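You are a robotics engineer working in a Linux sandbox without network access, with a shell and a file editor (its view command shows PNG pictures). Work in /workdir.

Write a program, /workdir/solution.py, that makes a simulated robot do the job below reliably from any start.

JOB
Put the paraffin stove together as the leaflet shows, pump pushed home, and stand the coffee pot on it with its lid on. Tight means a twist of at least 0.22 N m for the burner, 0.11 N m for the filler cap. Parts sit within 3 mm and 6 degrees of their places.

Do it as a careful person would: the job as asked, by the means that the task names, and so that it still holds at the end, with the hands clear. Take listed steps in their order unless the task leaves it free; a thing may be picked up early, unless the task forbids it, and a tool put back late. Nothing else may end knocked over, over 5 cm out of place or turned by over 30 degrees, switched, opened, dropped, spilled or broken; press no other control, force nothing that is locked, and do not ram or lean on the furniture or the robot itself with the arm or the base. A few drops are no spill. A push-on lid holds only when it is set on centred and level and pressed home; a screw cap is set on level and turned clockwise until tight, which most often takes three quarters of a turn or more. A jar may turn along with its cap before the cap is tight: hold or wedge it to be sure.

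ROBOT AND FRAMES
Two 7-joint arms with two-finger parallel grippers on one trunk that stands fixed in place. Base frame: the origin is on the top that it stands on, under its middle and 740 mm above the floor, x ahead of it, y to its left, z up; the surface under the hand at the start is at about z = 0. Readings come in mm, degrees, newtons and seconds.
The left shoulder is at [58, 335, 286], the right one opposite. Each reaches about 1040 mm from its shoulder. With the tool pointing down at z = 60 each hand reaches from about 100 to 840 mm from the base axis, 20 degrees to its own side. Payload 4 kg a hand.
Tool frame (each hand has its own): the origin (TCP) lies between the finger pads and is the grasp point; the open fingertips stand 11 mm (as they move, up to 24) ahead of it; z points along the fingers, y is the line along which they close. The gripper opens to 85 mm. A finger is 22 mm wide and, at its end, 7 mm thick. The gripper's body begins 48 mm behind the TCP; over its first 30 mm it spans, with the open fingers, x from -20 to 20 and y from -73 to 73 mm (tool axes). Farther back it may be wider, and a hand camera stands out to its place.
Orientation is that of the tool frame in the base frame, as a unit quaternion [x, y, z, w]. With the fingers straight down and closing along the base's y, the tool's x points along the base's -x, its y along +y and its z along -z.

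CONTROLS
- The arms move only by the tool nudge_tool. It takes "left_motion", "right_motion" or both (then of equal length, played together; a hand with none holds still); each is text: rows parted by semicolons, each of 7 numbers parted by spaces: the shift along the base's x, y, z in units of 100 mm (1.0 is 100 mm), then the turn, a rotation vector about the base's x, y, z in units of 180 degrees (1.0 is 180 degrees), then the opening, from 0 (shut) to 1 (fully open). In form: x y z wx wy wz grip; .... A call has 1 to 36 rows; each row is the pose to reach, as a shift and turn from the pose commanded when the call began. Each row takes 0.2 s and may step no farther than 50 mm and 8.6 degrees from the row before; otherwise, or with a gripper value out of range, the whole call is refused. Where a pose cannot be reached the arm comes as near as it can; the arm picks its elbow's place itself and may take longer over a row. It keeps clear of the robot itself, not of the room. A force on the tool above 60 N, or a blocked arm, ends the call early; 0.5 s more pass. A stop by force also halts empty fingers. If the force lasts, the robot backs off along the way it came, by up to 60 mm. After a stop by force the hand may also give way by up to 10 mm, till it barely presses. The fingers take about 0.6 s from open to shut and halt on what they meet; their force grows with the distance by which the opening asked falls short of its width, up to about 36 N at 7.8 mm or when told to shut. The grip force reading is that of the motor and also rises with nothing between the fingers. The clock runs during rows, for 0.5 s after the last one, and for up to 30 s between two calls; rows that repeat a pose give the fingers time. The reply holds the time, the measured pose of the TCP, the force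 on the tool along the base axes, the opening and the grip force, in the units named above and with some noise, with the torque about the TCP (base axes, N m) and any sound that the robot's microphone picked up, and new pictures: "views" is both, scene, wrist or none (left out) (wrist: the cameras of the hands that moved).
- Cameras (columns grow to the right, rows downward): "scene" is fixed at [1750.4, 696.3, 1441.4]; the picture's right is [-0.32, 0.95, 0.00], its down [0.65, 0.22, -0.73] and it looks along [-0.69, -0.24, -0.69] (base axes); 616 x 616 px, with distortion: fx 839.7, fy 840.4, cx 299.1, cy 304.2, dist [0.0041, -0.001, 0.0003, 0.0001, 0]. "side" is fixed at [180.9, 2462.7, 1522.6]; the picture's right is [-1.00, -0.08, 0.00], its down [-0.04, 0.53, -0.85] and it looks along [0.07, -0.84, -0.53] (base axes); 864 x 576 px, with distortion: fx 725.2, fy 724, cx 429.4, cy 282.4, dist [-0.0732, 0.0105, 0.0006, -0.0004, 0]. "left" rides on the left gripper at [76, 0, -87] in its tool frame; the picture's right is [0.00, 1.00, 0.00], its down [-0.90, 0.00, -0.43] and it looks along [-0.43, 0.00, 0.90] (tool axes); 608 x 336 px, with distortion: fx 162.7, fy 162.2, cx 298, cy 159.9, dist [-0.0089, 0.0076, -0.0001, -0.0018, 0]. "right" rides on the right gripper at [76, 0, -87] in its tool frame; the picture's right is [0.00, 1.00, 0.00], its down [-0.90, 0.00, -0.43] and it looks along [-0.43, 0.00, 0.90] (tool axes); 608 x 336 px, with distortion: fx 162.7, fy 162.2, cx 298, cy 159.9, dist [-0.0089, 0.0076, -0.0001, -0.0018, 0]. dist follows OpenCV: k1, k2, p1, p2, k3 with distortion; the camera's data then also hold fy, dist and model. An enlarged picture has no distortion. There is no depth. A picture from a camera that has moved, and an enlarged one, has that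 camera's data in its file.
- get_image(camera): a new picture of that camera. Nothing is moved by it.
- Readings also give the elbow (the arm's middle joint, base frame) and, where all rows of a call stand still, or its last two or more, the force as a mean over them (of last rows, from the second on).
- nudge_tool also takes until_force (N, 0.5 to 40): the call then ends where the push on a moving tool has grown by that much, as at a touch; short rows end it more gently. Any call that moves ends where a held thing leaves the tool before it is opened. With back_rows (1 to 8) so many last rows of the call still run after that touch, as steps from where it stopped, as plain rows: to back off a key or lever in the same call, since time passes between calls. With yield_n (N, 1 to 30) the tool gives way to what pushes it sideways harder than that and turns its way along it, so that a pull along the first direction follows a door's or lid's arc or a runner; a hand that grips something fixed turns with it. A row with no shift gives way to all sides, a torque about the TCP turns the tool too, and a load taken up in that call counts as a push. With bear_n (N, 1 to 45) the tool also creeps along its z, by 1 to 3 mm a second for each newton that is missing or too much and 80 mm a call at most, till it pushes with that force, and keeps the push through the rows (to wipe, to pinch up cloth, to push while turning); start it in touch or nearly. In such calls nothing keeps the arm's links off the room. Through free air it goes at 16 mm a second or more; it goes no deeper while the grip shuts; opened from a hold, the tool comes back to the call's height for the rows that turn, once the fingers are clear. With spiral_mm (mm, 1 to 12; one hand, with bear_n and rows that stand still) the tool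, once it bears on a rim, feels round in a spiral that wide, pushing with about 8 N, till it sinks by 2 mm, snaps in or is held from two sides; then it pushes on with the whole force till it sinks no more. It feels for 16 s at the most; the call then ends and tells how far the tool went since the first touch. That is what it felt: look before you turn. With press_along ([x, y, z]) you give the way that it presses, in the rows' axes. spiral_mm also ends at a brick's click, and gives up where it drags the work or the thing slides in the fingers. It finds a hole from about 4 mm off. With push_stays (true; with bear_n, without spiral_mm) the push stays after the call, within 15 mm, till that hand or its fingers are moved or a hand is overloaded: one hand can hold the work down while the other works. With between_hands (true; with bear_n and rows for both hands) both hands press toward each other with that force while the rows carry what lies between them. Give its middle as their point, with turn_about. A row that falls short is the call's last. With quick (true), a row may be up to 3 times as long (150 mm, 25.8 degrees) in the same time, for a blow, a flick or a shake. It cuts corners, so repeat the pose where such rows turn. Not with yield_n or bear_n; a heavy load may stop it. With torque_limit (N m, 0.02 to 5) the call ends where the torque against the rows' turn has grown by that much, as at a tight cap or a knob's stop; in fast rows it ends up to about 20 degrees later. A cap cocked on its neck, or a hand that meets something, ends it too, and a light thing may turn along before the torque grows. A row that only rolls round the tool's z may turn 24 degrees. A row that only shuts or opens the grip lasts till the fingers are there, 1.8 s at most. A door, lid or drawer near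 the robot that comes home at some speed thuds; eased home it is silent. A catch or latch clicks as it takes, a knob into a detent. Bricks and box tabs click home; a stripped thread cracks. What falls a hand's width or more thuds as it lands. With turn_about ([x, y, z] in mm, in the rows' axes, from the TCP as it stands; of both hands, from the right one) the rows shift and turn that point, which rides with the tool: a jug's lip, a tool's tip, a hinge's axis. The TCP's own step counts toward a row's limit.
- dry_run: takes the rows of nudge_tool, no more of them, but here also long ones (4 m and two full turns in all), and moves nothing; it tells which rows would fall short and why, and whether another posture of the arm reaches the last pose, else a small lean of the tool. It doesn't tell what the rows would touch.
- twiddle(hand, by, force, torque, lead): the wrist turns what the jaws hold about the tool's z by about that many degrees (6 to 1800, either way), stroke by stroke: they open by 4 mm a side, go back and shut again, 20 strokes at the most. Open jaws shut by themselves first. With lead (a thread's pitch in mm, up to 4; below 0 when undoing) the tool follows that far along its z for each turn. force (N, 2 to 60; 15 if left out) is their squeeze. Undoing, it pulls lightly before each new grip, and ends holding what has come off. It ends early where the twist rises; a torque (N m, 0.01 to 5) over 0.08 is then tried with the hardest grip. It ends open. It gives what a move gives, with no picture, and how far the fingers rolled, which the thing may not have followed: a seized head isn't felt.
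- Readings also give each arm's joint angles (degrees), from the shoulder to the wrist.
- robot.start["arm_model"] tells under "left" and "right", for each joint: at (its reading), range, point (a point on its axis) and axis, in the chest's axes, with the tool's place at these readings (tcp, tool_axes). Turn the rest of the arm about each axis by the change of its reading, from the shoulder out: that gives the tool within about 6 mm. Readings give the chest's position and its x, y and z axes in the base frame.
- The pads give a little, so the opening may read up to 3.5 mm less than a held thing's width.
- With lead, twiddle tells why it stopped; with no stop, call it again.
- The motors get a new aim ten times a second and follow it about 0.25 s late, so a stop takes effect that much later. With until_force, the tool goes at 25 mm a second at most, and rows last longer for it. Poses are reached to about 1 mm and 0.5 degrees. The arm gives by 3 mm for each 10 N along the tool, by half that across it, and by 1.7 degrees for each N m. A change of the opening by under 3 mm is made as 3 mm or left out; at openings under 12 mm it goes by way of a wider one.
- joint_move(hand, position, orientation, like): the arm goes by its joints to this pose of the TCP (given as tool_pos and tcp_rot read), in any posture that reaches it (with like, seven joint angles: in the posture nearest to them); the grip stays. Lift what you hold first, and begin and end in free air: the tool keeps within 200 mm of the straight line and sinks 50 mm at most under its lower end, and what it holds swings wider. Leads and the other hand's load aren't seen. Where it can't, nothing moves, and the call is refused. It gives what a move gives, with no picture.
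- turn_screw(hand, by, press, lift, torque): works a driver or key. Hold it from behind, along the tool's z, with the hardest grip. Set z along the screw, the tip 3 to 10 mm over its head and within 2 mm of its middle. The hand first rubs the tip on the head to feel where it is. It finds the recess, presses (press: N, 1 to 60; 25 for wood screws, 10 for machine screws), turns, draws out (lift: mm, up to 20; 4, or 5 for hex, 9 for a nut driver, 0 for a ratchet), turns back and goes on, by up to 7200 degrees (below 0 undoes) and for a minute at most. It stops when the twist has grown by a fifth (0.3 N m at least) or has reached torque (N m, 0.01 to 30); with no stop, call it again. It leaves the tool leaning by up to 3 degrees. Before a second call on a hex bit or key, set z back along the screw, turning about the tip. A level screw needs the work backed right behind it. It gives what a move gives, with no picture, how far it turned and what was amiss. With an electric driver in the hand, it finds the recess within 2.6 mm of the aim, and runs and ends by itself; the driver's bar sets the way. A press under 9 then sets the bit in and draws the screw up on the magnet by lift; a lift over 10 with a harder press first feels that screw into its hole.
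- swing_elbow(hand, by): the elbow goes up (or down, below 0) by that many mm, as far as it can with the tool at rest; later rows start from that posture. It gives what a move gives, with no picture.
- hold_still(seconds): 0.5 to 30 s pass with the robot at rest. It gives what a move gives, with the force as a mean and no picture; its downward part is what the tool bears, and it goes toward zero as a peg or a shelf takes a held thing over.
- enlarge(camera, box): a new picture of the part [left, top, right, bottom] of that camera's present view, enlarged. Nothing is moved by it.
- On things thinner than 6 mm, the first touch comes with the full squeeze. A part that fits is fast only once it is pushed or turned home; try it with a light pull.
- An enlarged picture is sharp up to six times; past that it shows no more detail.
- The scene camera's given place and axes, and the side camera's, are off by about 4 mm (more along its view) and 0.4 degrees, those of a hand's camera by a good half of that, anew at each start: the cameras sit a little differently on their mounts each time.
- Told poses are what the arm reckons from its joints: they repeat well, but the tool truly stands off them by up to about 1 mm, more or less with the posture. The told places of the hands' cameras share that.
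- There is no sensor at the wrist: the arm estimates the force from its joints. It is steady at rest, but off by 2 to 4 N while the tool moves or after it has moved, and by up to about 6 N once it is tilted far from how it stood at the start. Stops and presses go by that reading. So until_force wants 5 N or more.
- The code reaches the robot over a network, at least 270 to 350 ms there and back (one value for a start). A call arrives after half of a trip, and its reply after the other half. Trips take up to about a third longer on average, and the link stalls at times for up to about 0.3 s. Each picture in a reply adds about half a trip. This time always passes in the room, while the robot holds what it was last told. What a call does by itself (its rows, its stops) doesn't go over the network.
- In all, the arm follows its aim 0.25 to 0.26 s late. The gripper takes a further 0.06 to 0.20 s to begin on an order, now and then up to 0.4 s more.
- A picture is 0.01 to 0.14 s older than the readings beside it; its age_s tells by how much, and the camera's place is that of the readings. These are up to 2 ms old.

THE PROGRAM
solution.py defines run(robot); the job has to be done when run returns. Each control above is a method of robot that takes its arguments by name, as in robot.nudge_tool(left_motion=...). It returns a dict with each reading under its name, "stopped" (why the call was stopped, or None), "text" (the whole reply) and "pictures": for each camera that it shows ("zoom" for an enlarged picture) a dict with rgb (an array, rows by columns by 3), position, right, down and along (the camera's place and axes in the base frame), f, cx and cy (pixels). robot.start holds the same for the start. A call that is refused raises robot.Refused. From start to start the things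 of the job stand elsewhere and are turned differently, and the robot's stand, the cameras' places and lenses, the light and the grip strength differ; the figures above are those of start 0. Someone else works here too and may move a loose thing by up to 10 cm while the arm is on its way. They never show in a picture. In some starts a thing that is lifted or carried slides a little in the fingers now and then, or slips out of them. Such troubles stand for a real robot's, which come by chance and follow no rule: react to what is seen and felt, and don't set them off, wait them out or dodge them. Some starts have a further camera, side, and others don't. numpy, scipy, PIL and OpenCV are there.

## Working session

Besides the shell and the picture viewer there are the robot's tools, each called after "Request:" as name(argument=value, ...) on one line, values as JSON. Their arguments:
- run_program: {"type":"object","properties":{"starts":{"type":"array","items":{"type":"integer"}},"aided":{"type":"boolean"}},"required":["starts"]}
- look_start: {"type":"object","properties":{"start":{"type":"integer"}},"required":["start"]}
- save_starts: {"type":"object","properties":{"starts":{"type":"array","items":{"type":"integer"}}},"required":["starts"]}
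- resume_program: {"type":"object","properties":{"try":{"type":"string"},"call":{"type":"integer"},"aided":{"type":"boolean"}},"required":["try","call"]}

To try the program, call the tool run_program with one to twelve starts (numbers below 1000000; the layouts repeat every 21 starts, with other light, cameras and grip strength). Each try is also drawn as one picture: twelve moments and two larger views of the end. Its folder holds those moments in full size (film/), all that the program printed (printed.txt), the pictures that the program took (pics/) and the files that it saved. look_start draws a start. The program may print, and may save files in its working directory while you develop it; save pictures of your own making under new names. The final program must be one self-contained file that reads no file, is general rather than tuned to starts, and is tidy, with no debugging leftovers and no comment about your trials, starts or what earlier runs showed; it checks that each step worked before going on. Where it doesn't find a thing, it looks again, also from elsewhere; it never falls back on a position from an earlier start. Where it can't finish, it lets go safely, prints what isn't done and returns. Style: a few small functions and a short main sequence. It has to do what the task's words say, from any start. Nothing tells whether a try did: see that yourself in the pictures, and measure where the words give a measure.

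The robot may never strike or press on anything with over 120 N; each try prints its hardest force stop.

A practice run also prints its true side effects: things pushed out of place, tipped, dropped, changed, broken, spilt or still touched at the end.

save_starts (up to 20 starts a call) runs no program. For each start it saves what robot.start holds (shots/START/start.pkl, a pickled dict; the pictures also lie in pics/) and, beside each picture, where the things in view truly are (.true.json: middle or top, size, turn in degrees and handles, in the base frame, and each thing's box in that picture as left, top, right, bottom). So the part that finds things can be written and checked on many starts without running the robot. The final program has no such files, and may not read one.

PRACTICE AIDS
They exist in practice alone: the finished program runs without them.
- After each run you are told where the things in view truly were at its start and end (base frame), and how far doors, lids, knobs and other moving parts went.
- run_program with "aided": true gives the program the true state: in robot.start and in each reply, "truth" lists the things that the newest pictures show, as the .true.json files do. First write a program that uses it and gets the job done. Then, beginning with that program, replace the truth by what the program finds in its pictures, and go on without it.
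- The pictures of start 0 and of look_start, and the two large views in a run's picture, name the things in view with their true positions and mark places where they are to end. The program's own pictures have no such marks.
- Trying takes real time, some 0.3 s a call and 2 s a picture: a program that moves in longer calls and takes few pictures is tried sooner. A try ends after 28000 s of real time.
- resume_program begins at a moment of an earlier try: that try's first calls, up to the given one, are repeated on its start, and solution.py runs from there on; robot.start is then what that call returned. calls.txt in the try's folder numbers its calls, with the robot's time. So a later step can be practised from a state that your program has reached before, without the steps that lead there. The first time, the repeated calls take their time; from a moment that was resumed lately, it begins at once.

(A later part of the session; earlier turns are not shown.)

View /workdir/tmp/m0.png

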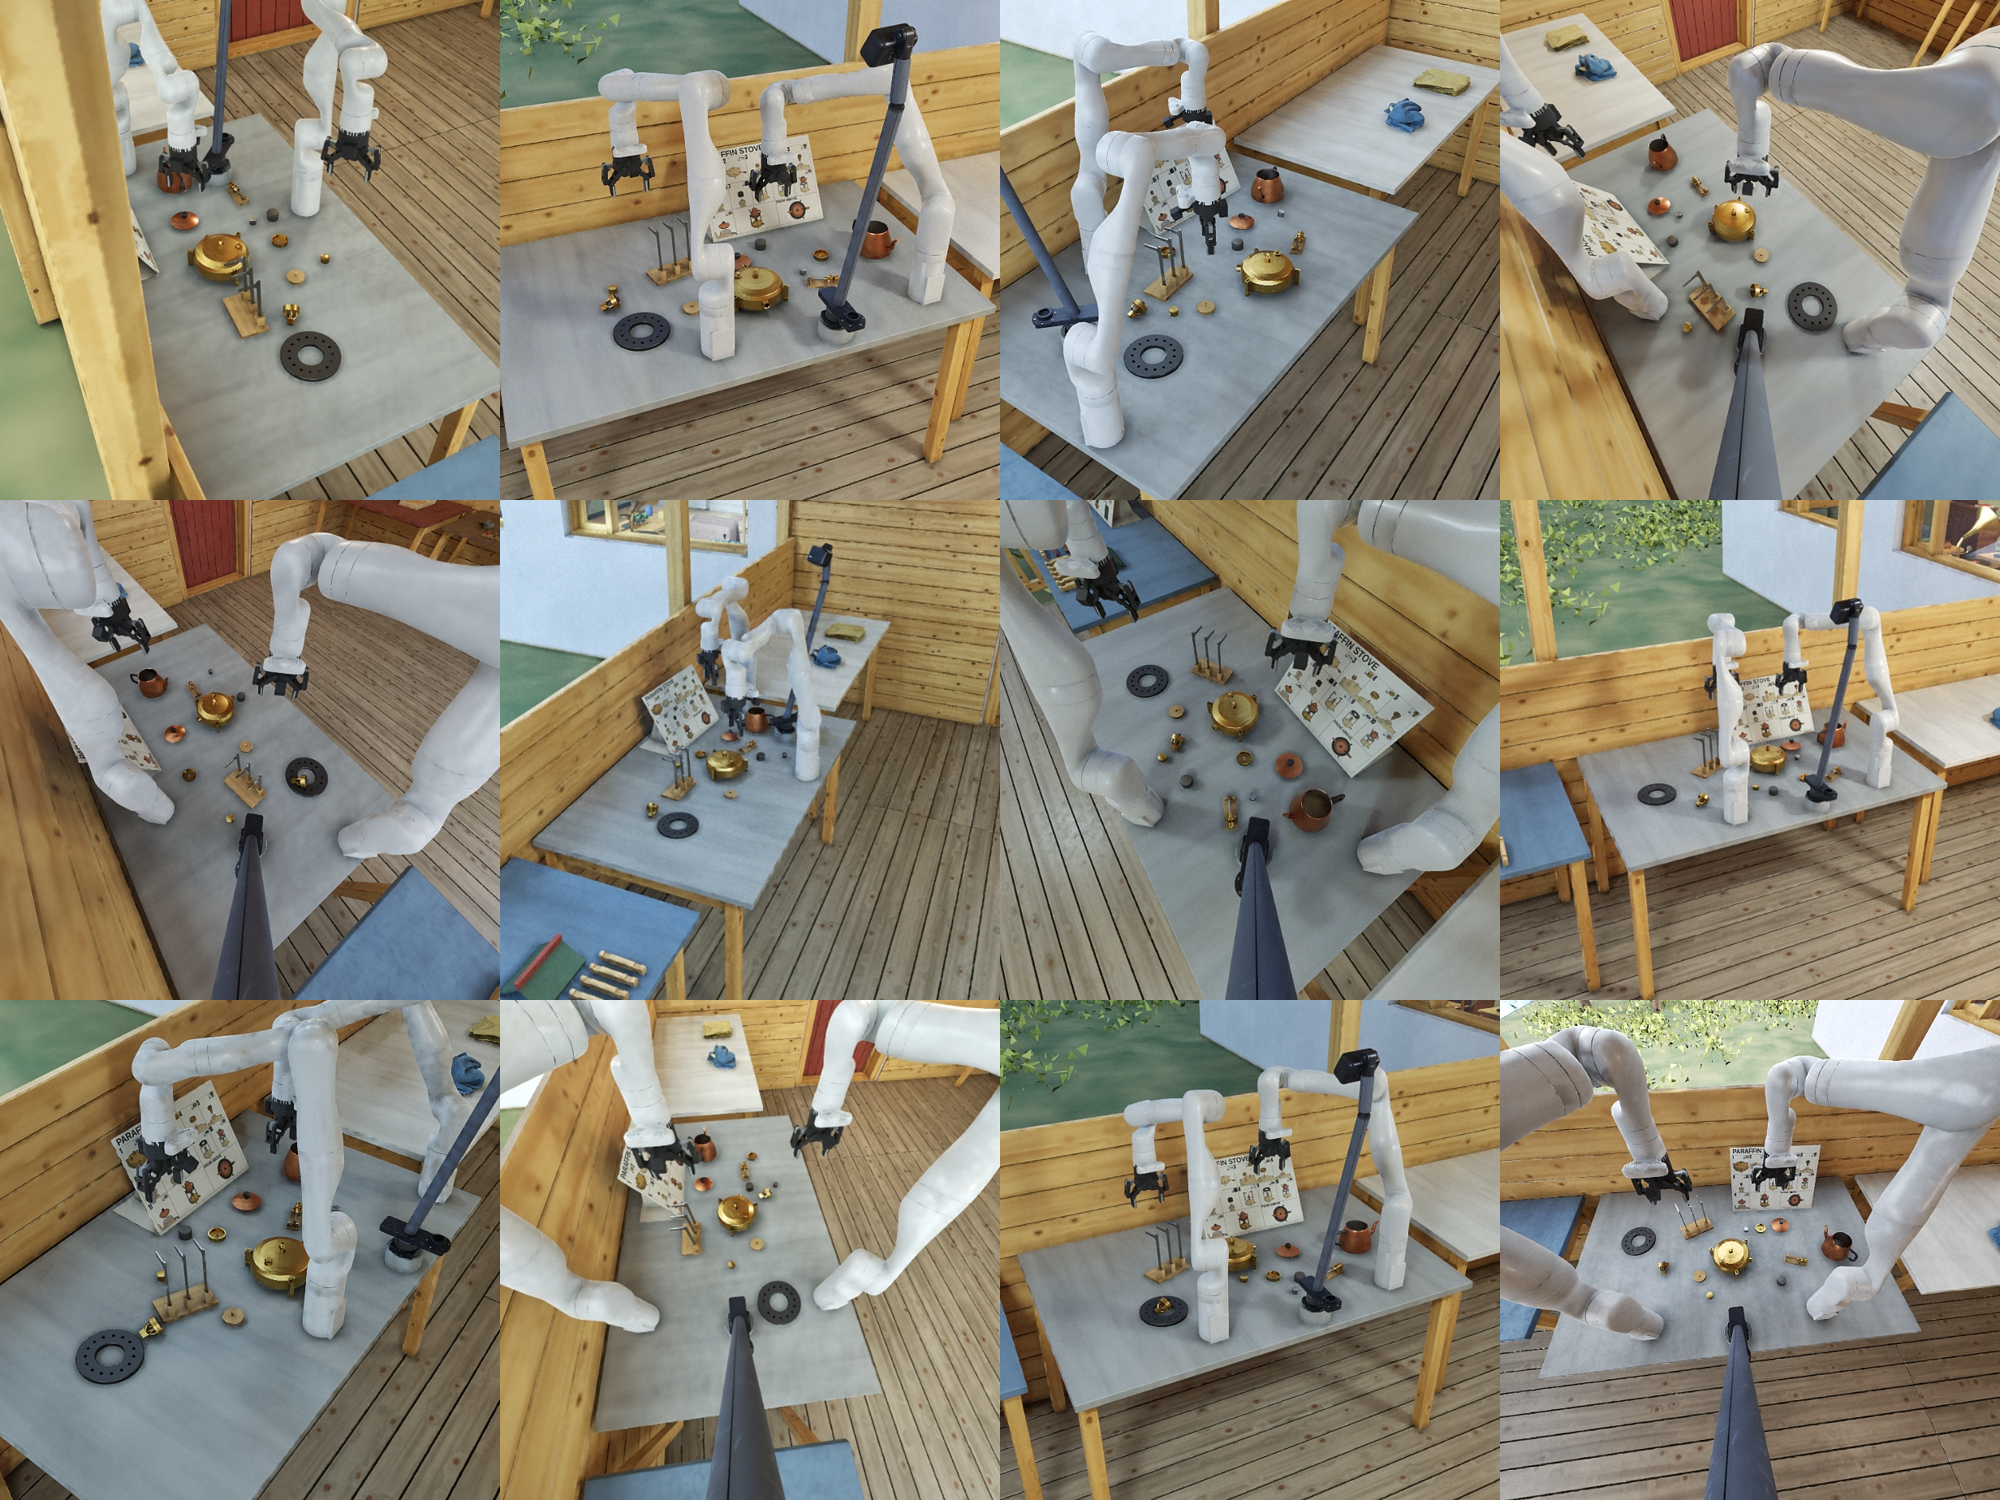

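View /workdir/tmp/m1.png

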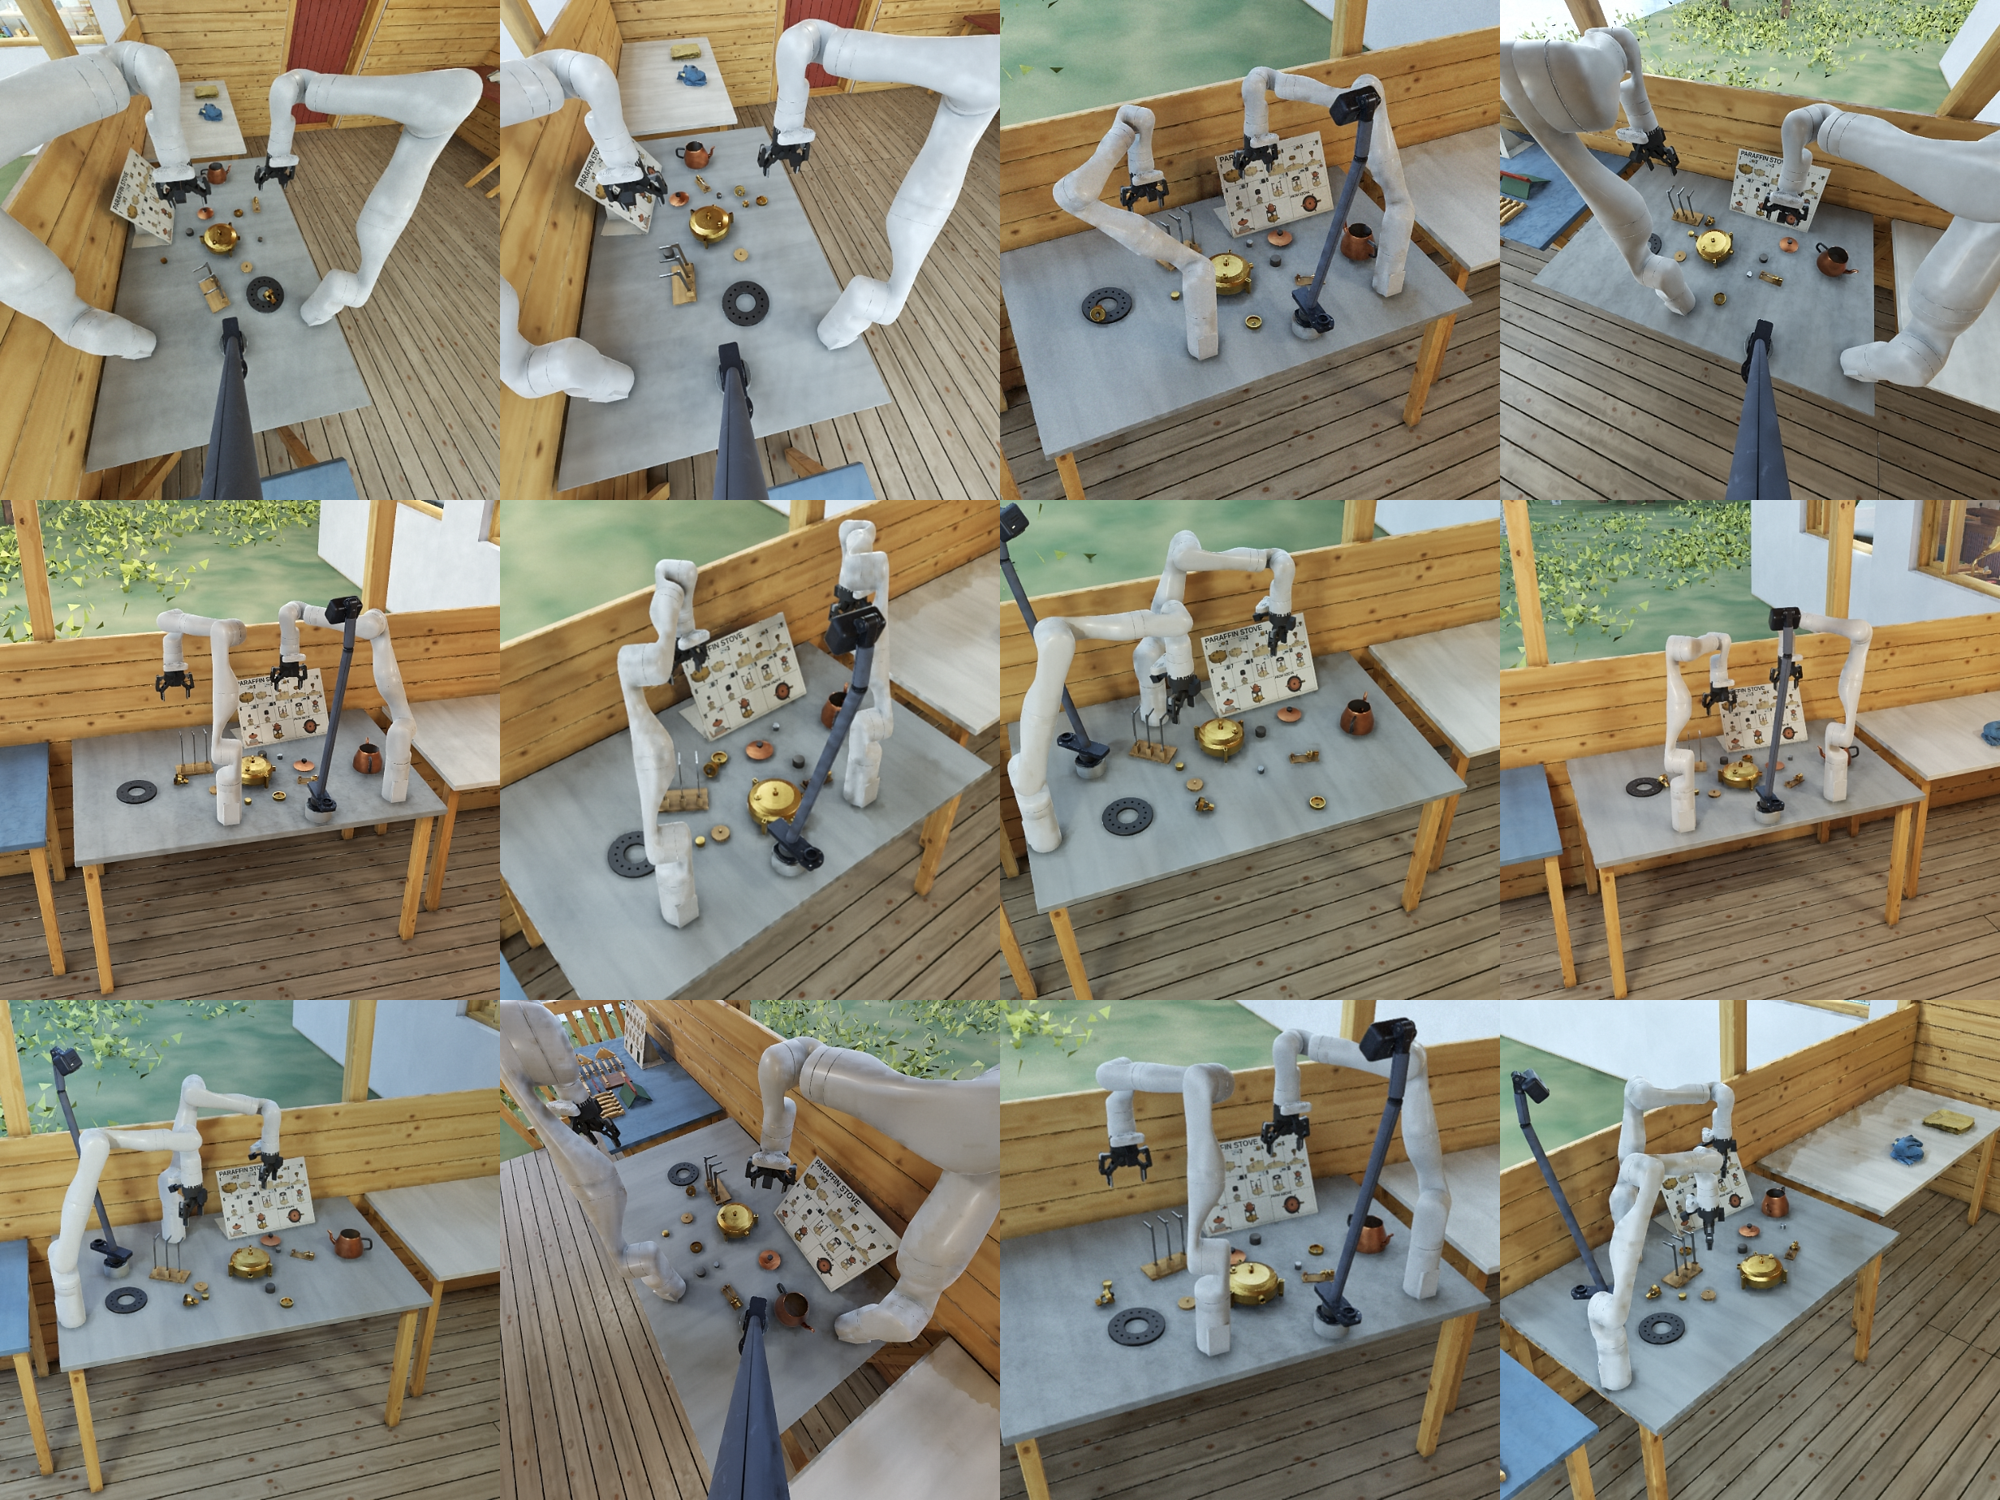

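```bash
cd /workdir; cat > tmp/lay2.py <<'E'
import json,glob,pickle,numpy as np,cv2
allth={}
for s in range(0,40):
    th=allth.setdefault(s%21,{})
    for f in glob.glob(f'shots/{s}/pics/*.true.json'):
        for t in json.load(open(f))['things']:
            k=t['name']
            if k=='stove leg':
                if any(n.startswith('stove leg') and np.hypot(*(np.array(v['centre'][:2])-t['centre'][:2]))<10 for n,v in th.items()): continue
                k+=str(len(th))
            th[k]=t
pickle.dump(allth,open('tmp/allth.pkl','wb'))
M=np.full((4*420,6*330,3),255,np.uint8)
for s in range(21):
    im=np.full((420,330,3),255,np.uint8)
    sc=0.27
    P=lambda x,y:(int(40+x*sc),int(230-y*sc))
    cv2.circle(im,P(0,0),int(50*sc),(0,0,0),-1)
    for y in(330,-330): cv2.circle(im,P(60,y),int(50*sc),(150,150,150),-1)
    for k,t in allth[s].items():
        c=t['centre'];sz=t['size'];a=np.radians(t['yaw'])
        w,h=sz[0],sz[1]
        if 'plunger' in k: w,h=96,23
        col={'stove tank':(0,160,220),'burner':(0,0,255),'copper coffee pot':(0,80,160),'coffee pot lid':(0,80,160),'pump plunger':(255,0,0),'filler cap':(0,200,0),'spirit cup':(255,0,255)}.get(k,(80,80,80))
        R=np.array([[np.cos(a),-np.sin(a)],[np.sin(a),np.cos(a)]])
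        if w==h and k!='burner': cv2.circle(im,P(*c[:2]),int(w/2*sc),col,1)
        else:
            pts=[P(*(c[:2]+R@[i*w/2,j*h/2])) for i,j in((1,1),(1,-1),(-1,-1),(-1,1))]
            cv2.polylines(im,[np.array(pts)],True,col,1)
            cv2.line(im,P(*c[:2]),P(*(c[:2]+R@[w*.7,0])),col,2)
    cv2.putText(im,str(s),(5,20),0,.7,(0,0,0),2)
    cv2.rectangle(im,(0,0),(329,419),(0,0,0),1)
    M[s//6*420:s//6*420+420,s%6*330:s%6*330+330]=im
    T=allth[s]
    print(s,len(T),'tank',T['stove tank']['centre'][:2],T['stove tank']['yaw'],'leaf',T['stove leaflet']['centre'][:2],T['stove leaflet']['yaw'],'rel',(T['stove tank']['yaw']-T['stove leaflet']['yaw'])%360,'burner',T['burner']['centre'],T['burner']['tilt'], 'sizes', set((k.rstrip('0123456789'),tuple(t['size']),t['tilt']) for k,t in T.items())-set((k.rstrip('0123456789'),tuple(t['size']),t['tilt']) for k,t in allth[1].items()))
cv2.imwrite('tmp/lay.png',M)
E
python3 tmp/lay2.py
cat > solution.py <<'E'
import numpy as np
from PIL import Image
def run(robot):
    T={t['name']:t for t in robot.start['truth']} if isinstance(robot.start.get('truth'),list) else robot.start.get('truth')
    print(robot.start.get('truth'))
    print([m for m in dir(robot) if not m.startswith('_')])
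    r=robot.nudge_tool(right_motion='; '.join(f'{-0.1*i} {-0.4*i} {0.2*i} 0 0 0 1' for i in range(1,9)),left_motion='; '.join(f'{-0.1*i} {0.3*i} 0 0 0 0 1' for i in range(1,9)),views='both')
    print(r['text']); print(r.keys())
    for box in ([215,150,345,280],[300,150,430,280],[230,130,440,320]):
        r=robot.enlarge(camera='scene',box=box)
        print(r['text'],{k:(v if k!='rgb' else v.shape) for k,v in r['pictures']['zoom'].items()})
E
```

```text
0 16 tank [403.0, 166.0] -133.0 leaf [399.0, -204.0] -139.0 rel 6.0 burner [537.0, 418.0, 20.0] 68 sizes set()
1 17 tank [234.0, 149.0] 179.0 leaf [665.0, -41.0] -89.0 rel 268.0 burner [340.0, 566.0, 20.0] 68 sizes set()
2 16 tank [567.0, 167.0] 159.0 leaf [360.0, 670.0] 37.0 rel 122.0 burner [160.0, 84.0, 20.0] 68 sizes set()
3 17 tank [405.0, 116.0] 56.0 leaf [270.0, 541.0] 50.0 rel 6.0 burner [153.0, -5.0, 20.0] 68 sizes set()
4 16 tank [509.0, 225.0] 137.0 leaf [284.0, 596.0] 46.0 rel 91.0 burner [236.0, -148.0, 30.0] 68 sizes set()
5 16 tank [373.0, 171.0] -142.0 leaf [443.0, -227.0] -140.0 rel 358.0 burner [753.0, 361.0, 20.0] 68 sizes set()
6 17 tank [432.0, 141.0] 143.0 leaf [498.0, -194.0] -137.0 rel 280.0 burner [291.0, 312.0, 20.0] 68 sizes set()
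7 17 tank [376.0, 35.0] -1.0 leaf [684.0, -111.0] -90.0 rel 89.0 burner [201.0, 418.0, 20.0] 68 sizes set()
8 17 tank [244.0, 237.0] -161.0 leaf [689.0, 107.0] -91.0 rel 290.0 burner [376.0, 601.0, 20.0] 68 sizes set()
9 17 tank [447.0, -33.0] -16.0 leaf [684.0, 294.0] -1.0 rel 345.0 burner [554.0, -180.0, 20.0] 68 sizes set()
10 17 tank [409.0, 107.0] -85.0 leaf [666.0, -79.0] -91.0 rel 6.0 burner [232.0, 437.0, 21.0] 73 sizes {('burner', (48.0, 48.0, 58.0), 73)}
11 17 tank [316.0, 2.0] -110.0 leaf [683.0, -245.0] -93.0 rel 343.0 burner [296.0, 300.0, 20.0] 68 sizes set()Traceback (most recent call last):
  File "/workdir/tmp/lay2.py", line 35, in <module>
    print(s,len(T),'tank',T['stove tank']['centre'][:2],T['stove tank']['yaw'],'leaf',T['stove leaflet']['centre'][:2],T['stove leaflet']['yaw'],'rel',(T['stove tank']['yaw']-T['stove leaflet']['yaw'])%360,'burner',T['burner']['centre'],T['burner']['tilt'], 'sizes', set((k.rstrip('0123456789'),tuple(t['size']),t['tilt']) for k,t in T.items())-set((k.rstrip('0123456789'),tuple(t['size']),t['tilt']) for k,t in allth[1].items()))
                                                                                      ~^^^^^^^^^^^^^^^^^
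KeyError: 'stove leaflet'
```

View /workdir/tmp/lay.png

```text
The path /workdir/tmp/lay.png does not exist. Please provide a valid path.
```

```bash
cd /workdir; sed -i "s/    T=allth\[s\]/    T=dict(allth[s]); T.setdefault('stove leaflet',dict(centre=[0,0,0],yaw=0,size=[0],tilt=0))/" tmp/lay2.py; python3 tmp/lay2.py | tail -9
```

```text
12 17 tank [464.0, -3.0] -98.0 leaf [0, 0] 0 rel 262.0 burner [148.0, -175.0, 23.0] 87 sizes {('burner', (48.0, 48.0, 58.0), 87), ('stove leaflet', (0,), 0)}
13 16 tank [553.0, -9.0] -18.0 leaf [0, 0] 0 rel 342.0 burner [740.0, -167.0, 20.0] 68 sizes {('stove leaflet', (0,), 0)}
14 17 tank [299.0, 153.0] -91.0 leaf [591.0, -169.0] -89.0 rel 358.0 burner [308.0, 586.0, 29.0] 69 sizes {('burner', (48.0, 48.0, 58.0), 69)}
15 17 tank [333.0, 310.0] -95.0 leaf [673.0, 119.0] -93.0 rel 358.0 burner [468.0, 395.0, 20.0] 68 sizes set()
16 17 tank [310.0, 184.0] -96.0 leaf [665.0, -37.0] -83.0 rel 347.0 burner [329.0, 473.0, 20.0] 68 sizes set()
17 16 tank [171.0, -87.0] -179.0 leaf [618.0, -320.0] -91.0 rel 272.0 burner [412.0, -37.0, 20.0] 70 sizes {('burner', (48.0, 48.0, 58.0), 70)}
18 17 tank [348.0, 294.0] 126.0 leaf [336.0, 649.0] 50.0 rel 76.0 burner [439.0, -11.0, 20.0] 68 sizes set()
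19 17 tank [316.0, 2.0] -110.0 leaf [0, 0] 0 rel 250.0 burner [398.0, 323.0, 25.0] 53 sizes {('burner', (48.0, 48.0, 58.0), 53), ('stove leaflet', (0,), 0)}
20 16 tank [466.0, 280.0] -61.0 leaf [333.0, 652.0] 50.0 rel 249.0 burner [384.0, -38.0, 20.0] 68 sizes set()
```

View /workdir/tmp/lay.png

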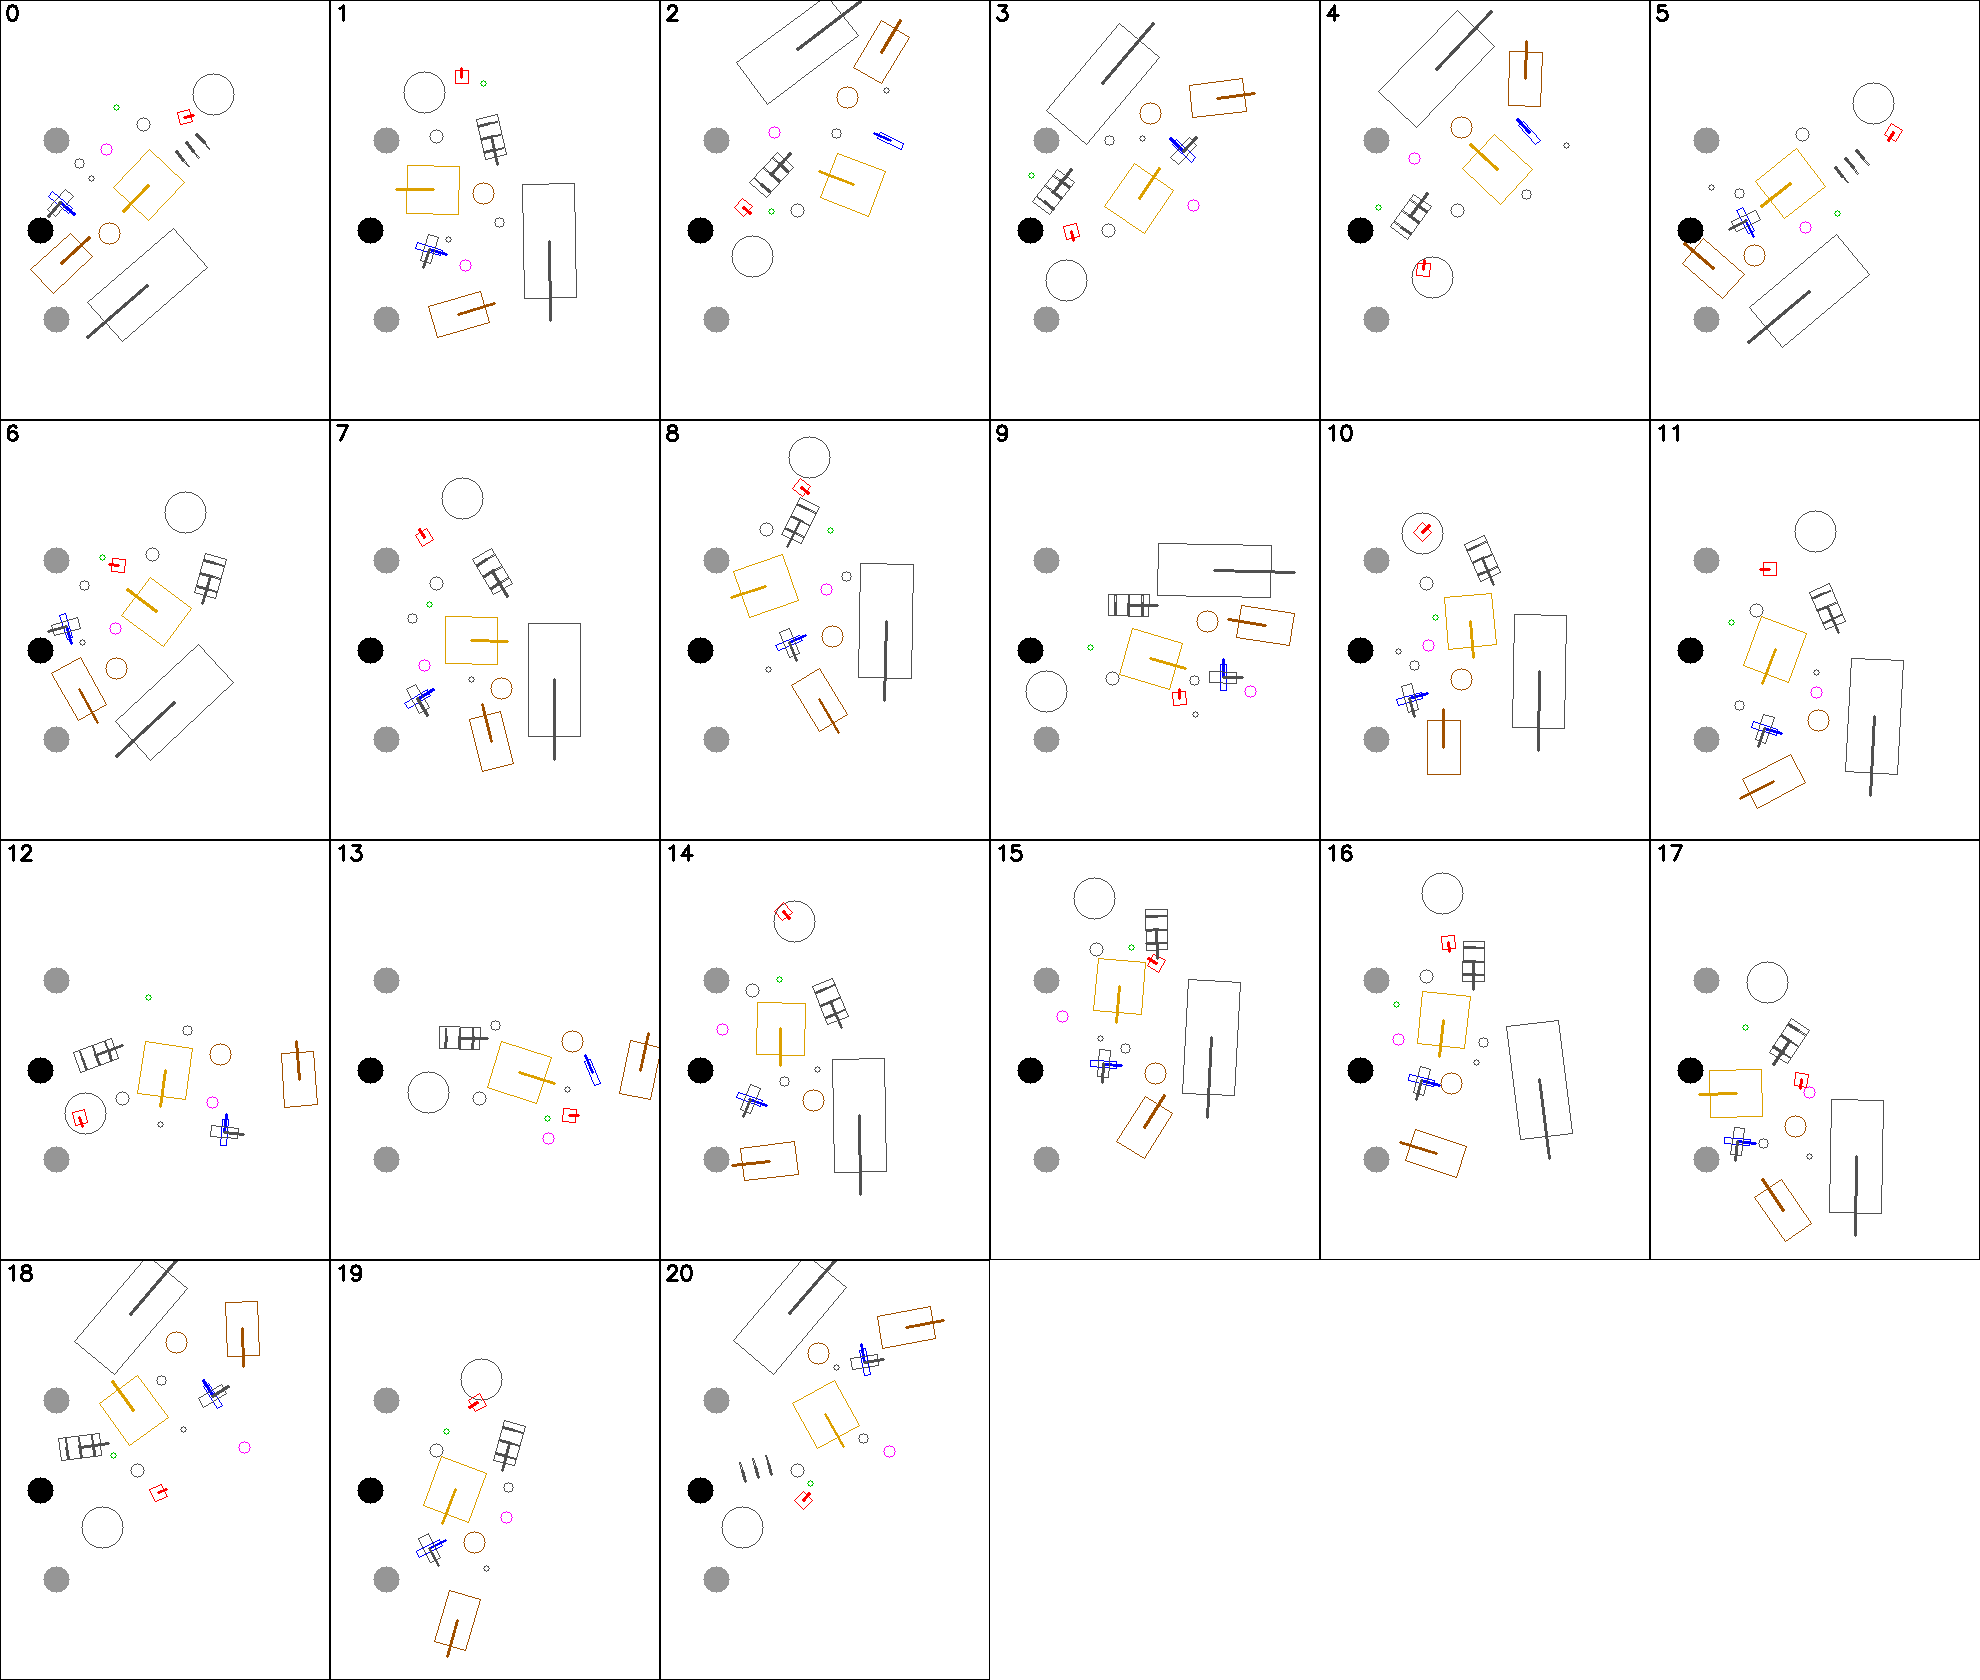

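Request:
run_program(starts=[1], aided=true)

```text
start 1: the program ran to its end; ended at 6 s after 4 calls; force stops 0; side effects: none; picture: runs/003_start1/film.png
truly, at the start (base frame, mm): stove tank middle [235.0, 149.0, 52.0], turned 179.0 degrees; pump plunger middle [219.0, -72.0, 20.0], turned -16.0 degrees; spirit cup middle [355.0, -134.0, 7.0], turned 160.0 degrees; small burner cap middle [292.0, -38.0, 10.0], turned 137.0 degrees; large burner cap middle [481.0, 29.0, 14.0], turned 154.0 degrees; stove leg middle [466.0, 297.0, 99.0], turned -167.0 degrees; stove leg middle [455.0, 346.0, 99.0], turned -167.0 degrees; stove leg middle [443.0, 394.0, 99.0], turned -167.0 degrees; pot ring middle [202.0, 508.0, 5.0], turned 1.0 degrees; copper coffee pot middle [329.0, -312.0, 46.0], turned 16.0 degrees; coffee pot lid middle [419.0, 137.0, 21.0], turned -71.0 degrees; filler cap middle [420.0, 543.0, 9.0], turned -49.0 degrees; burner middle [340.0, 566.0, 20.0], turned 90.0 degrees; pump rest middle [220.0, -71.0, 11.0], turned -107.0 degrees; leg stand middle [449.0, 344.0, 23.0], turned -77.0 degrees; stove leaflet middle [665.0, -41.0, 133.0], turned -89.0 degrees
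truly, at the end (base frame, mm): stove tank middle [235.0, 149.0, 52.0], turned 179.0 degrees; pump plunger middle [219.0, -72.0, 20.0], turned -16.0 degrees; spirit cup middle [355.0, -134.0, 7.0], turned 160.0 degrees; small burner cap middle [292.0, -38.0, 10.0], turned 137.0 degrees; large burner cap middle [481.0, 29.0, 14.0], turned 154.0 degrees; stove leg middle [466.0, 297.0, 99.0], turned -167.0 degrees; stove leg middle [455.0, 346.0, 99.0], turned -167.0 degrees; stove leg middle [443.0, 394.0, 99.0], turned -167.0 degrees; pot ring middle [202.0, 508.0, 5.0], turned 1.0 degrees; copper coffee pot middle [329.0, -312.0, 46.0], turned 16.0 degrees; coffee pot lid middle [419.0, 137.0, 21.0], turned -71.0 degrees; filler cap middle [420.0, 543.0, 9.0], turned -49.0 degrees; burner middle [340.0, 566.0, 20.0], turned 90.0 degrees
[449.0, 344.0, 23.0], 'size': [150.0, 80.0, 45.0], 'yaw': -77.0, 'tilt': 0, 'foot_top_z': [0.0, 45.0]}, {'name': 'stove leaflet', 'centre': [665.0, -41.0, 133.0], 'size': [420.0, 193.0, 265.0], 'yaw': -89.0, 'tilt': 0, 'foot_top_z': [0.0, 265.0]}]
['Refused', 'start']
time: 3.1
left_tool_pos: [350.2, 696.3, 329.3]
left_tcp_rot: [0.0, 1.0, 0.0, 0.001]
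left_contact_force: [0.4, 0.6, -2.1]
left_ft_torque: [-0.15, -0.01, -0.22]
left_opening: 85.1
left_finger_force: 0.1
left_joint angles: [-22.4, 25.4, 47.4, 76.6, -18.6, 85.8, -111.7]
left_elbow: [228.2, 406.9, 664.2]
right_tool_pos: [295.1, -284.1, 414.9]
right_tcp_rot: [0.001, 1.0, 0.0, 0.0]
right_contact_force: [-0.5, -0.5, -0.5]
right_ft_torque: [0.09, -0.09, 0.02]
right_opening: 85.1
right_finger_force: 0.0
right_joint angles: [30.2, -10.9, 14.7, 96.0, 2.8, 94.6, 164.3]
right_elbow: [-5.0, -374.1, 699.1]
left joints allow a turn about the tool's z of: [310.0, -90.0]
right joints allow a turn about the tool's z of: [350.0, -10.0]
chest position: [-0.0, 0.1, 285.6]
chest axes: [[1.0, 0.0, 0.0], [0.0, 1.0, 0.0], [0.0, 0.0, 1.0]]
dict_keys(['stopped', 'text', 'time', 'left_tool_pos', 'left_tcp_rot', 'left_contact_force', 'left_ft_torque', 'left_opening', 'left_finger_force', 'left_joint angles', 'left_elbow', 'right_tool_pos', 'right_tcp_rot', 'right_contact_force', 'right_ft_torque', 'right_opening', 'right_finger_force', 'right_joint angles', 'right_elbow', "left joints allow a turn about the tool's z of", "right joints allow a turn about the tool's z of", 'chest position', 'chest axes', 'truth', 'pictures'])
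4.74 times; it has an f, cx and cy of its own {'position': array([-1289.3,   779. ,  1249.7]), 'right': array([-0.364 , -0.9314,  0.    ]), 'down': array([-0.5163,  0.2018, -0.8323]), 'along': array([ 0.7752, -0.303 , -0.5543]), 'f': 3977.8, 'cx': 398.3, 'cy': 730.2, 'age_s': 0.063, 'rgb': (616, 616, 3)}
4.74 times; it has an f, cx and cy of its own {'position': array([-1289.3,   779. ,  1249.7]), 'right': array([-0.364 , -0.9314,  0.    ]), 'down': array([-0.5163,  0.2018, -0.8323]), 'along': array([ 0.7752, -0.303 , -0.5543]), 'f': 3980.3, 'cx': -4.4, 'cy': 730.3, 'age_s': 0.09, 'rgb': (616, 616, 3)}
2.93 times; it has an f, cx and cy of its own {'position': array([-1289.3,   779. ,  1249.7]), 'right': array([-0.364 , -0.9314,  0.    ]), 'down': array([-0.5163,  0.2018, -0.8323]), 'along': array([ 0.7752, -0.303 , -0.5543]), 'f': 2463.2, 'cx': 202.7, 'cy': 540.0, 'age_s': 0.117, 'rgb': (616, 616, 3)}
```

```bash
cd /workdir; ls runs/003_start1 runs/003_start1/*; cat runs/003_start1/calls.txt; cat runs/003_start1/printed.txt | head -c 3000
```

```text
runs/003_start1/calls.txt
runs/003_start1/film.png
runs/003_start1/printed.txt
runs/003_start1/solution.py

runs/003_start1:
calls.txt
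film
film.png
pics
printed.txt
solution.py

runs/003_start1/film:
00_0s.png
01_0s.png
02_0s.png
03_3s.png
04_3s.png
05_3s.png
06_3s.png
07_3s.png
08_3s.png
09_6s.png
10_6s.png
11_6s.png

runs/003_start1/pics:
000_left.json
000_left.png
000_right.json
000_right.png
000_scene.json
000_scene.png
000_side.json
000_side.png
001_left.json
001_left.png
001_right.json
001_right.png
001_scene.json
001_scene.png
002_zoom.json
002_zoom.png
003_zoom.json
003_zoom.png
004_zoom.json
004_zoom.png
1 3.1 s nudge_tool
2 4.0 s enlarge
3 4.6 s enlarge
4 5.1 s enlarge
[{'name': 'stove tank', 'centre': [235.0, 149.0, 52.0], 'size': [193.0, 177.0, 104.0], 'yaw': 179.0, 'tilt': 0, 'foot_top_z': [0.0, 104.0]}, {'name': 'pump plunger', 'centre': [219.0, -72.0, 20.0], 'size': [23.0, 23.0, 96.0], 'yaw': -16.0, 'tilt': 90, 'foot_top_z': [7.0, 33.0]}, {'name': 'spirit cup', 'centre': [355.0, -134.0, 7.0], 'size': [51.0, 51.0, 14.0], 'yaw': 160.0, 'tilt': 0, 'foot_top_z': [0.0, 14.0]}, {'name': 'small burner cap', 'centre': [292.0, -38.0, 10.0], 'size': [23.0, 23.0, 20.0], 'yaw': 137.0, 'tilt': 0, 'foot_top_z': [0.0, 20.0]}, {'name': 'large burner cap', 'centre': [481.0, 29.0, 14.0], 'size': [40.0, 40.0, 28.0], 'yaw': 154.0, 'tilt': 0, 'foot_top_z': [0.0, 28.0]}, {'name': 'stove leg', 'centre': [466.0, 297.0, 99.0], 'size': [61.0, 4.0, 164.0], 'yaw': -167.0, 'tilt': 3, 'foot_top_z': [15.0, 182.0]}, {'name': 'stove leg', 'centre': [455.0, 346.0, 99.0], 'size': [61.0, 4.0, 164.0], 'yaw': -167.0, 'tilt': 3, 'foot_top_z': [15.0, 182.0]}, {'name': 'stove leg', 'centre': [443.0, 394.0, 99.0], 'size': [61.0, 4.0, 164.0], 'yaw': -167.0, 'tilt': 3, 'foot_top_z': [15.0, 182.0]}, {'name': 'pot ring', 'centre': [202.0, 508.0, 5.0], 'size': [160.0, 160.0, 10.0], 'yaw': 1.0, 'tilt': 0, 'foot_top_z': [0.0, 10.0]}, {'name':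 'copper coffee pot', 'centre': [329.0, -312.0, 46.0], 'size': [199.0, 120.0, 92.0], 'yaw': 16.0, 'tilt': 0, 'foot_top_z': [0.0, 92.0]}, {'name': 'coffee pot lid', 'centre': [419.0, 137.0, 21.0], 'size': [88.0, 88.0, 41.0], 'yaw': -71.0, 'tilt': 0, 'foot_top_z': [0.0, 41.0], 'handles': [[419.0, 137.0, 34.0]]}, {'name': 'filler cap', 'centre': [420.0, 543.0, 9.0], 'size': [27.0, 27.0, 18.0], 'yaw': -49.0, 'tilt': 0, 'foot_top_z': [0.0, 18.0]}, {'name': 'burner', 'centre': [340.0, 566.0, 20.0], 'size': [48.0, 48.0, 58.0], 'yaw': 90.0, 'tilt': 68, 'foot_top_z': [-13.0, 53.0]}, {'name': 'pump rest', 'centre': [220.0, -71.0, 11.0], 'size': [100.0, 40.0, 21.0], 'yaw': -107.0, 'tilt': 0, 'foot_top_z': [0.0, 21.0]}, {'name': 'leg stand', 'centre': [449.0, 344.0, 23.0], 'size': [150.0, 80.0, 45.0], 'yaw': -77.0, 'tilt': 0, 'foot_top_z': [0.0, 45.0]}, {'name': 'stove leaflet', 'centre': [665.0, -41.0, 133.0], 'size': [420.0, 193.0, 265.0], 'yaw': -89.0, 'tilt': 0, 'foot_top_z': [0.0, 265.0]}]
['Refused', 'start']
time: 3.1
left_tool_pos: [350.2, 696.3, 329.3]
left_tcp_rot: [0.0, 1.0, 0.0, 0.001]
left_contact_force: [0.4, 0.6, -2.1]
left_ft_torque: [-0.15, -0.01, -0.22]
left_opening: 85.1
left_finger_force: 0.1
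left_joint angles: [-22.4, 25.4, 47.4, 76.6, -18.6, 85.8, -111.7]
left_elbow: [228.2, 406.9, 664.2]
right_tool_pos: [295.1, -284.1, 414.9]
right_tcp_rot: [0.001, 1.0, 0.0, 0.0]
right_contact_force: [-0.5, -0.5, -0.5]
right_ft_torque: [0.09, -0.09, 0.02]
right_opening: 85.1
right_finger_force: 0.0
right_joint angles: [30.2, -10.9, 14.7, 96.0, 2.8, 94.6, 164.3]
right_elbow: [-5.0, -374.1, 699.1]
left joints allow a turn about the tool's z of: [310.0, -90.0]
right joints allow a turn about the tool's z of: [350.0, -10.0]
ch
```

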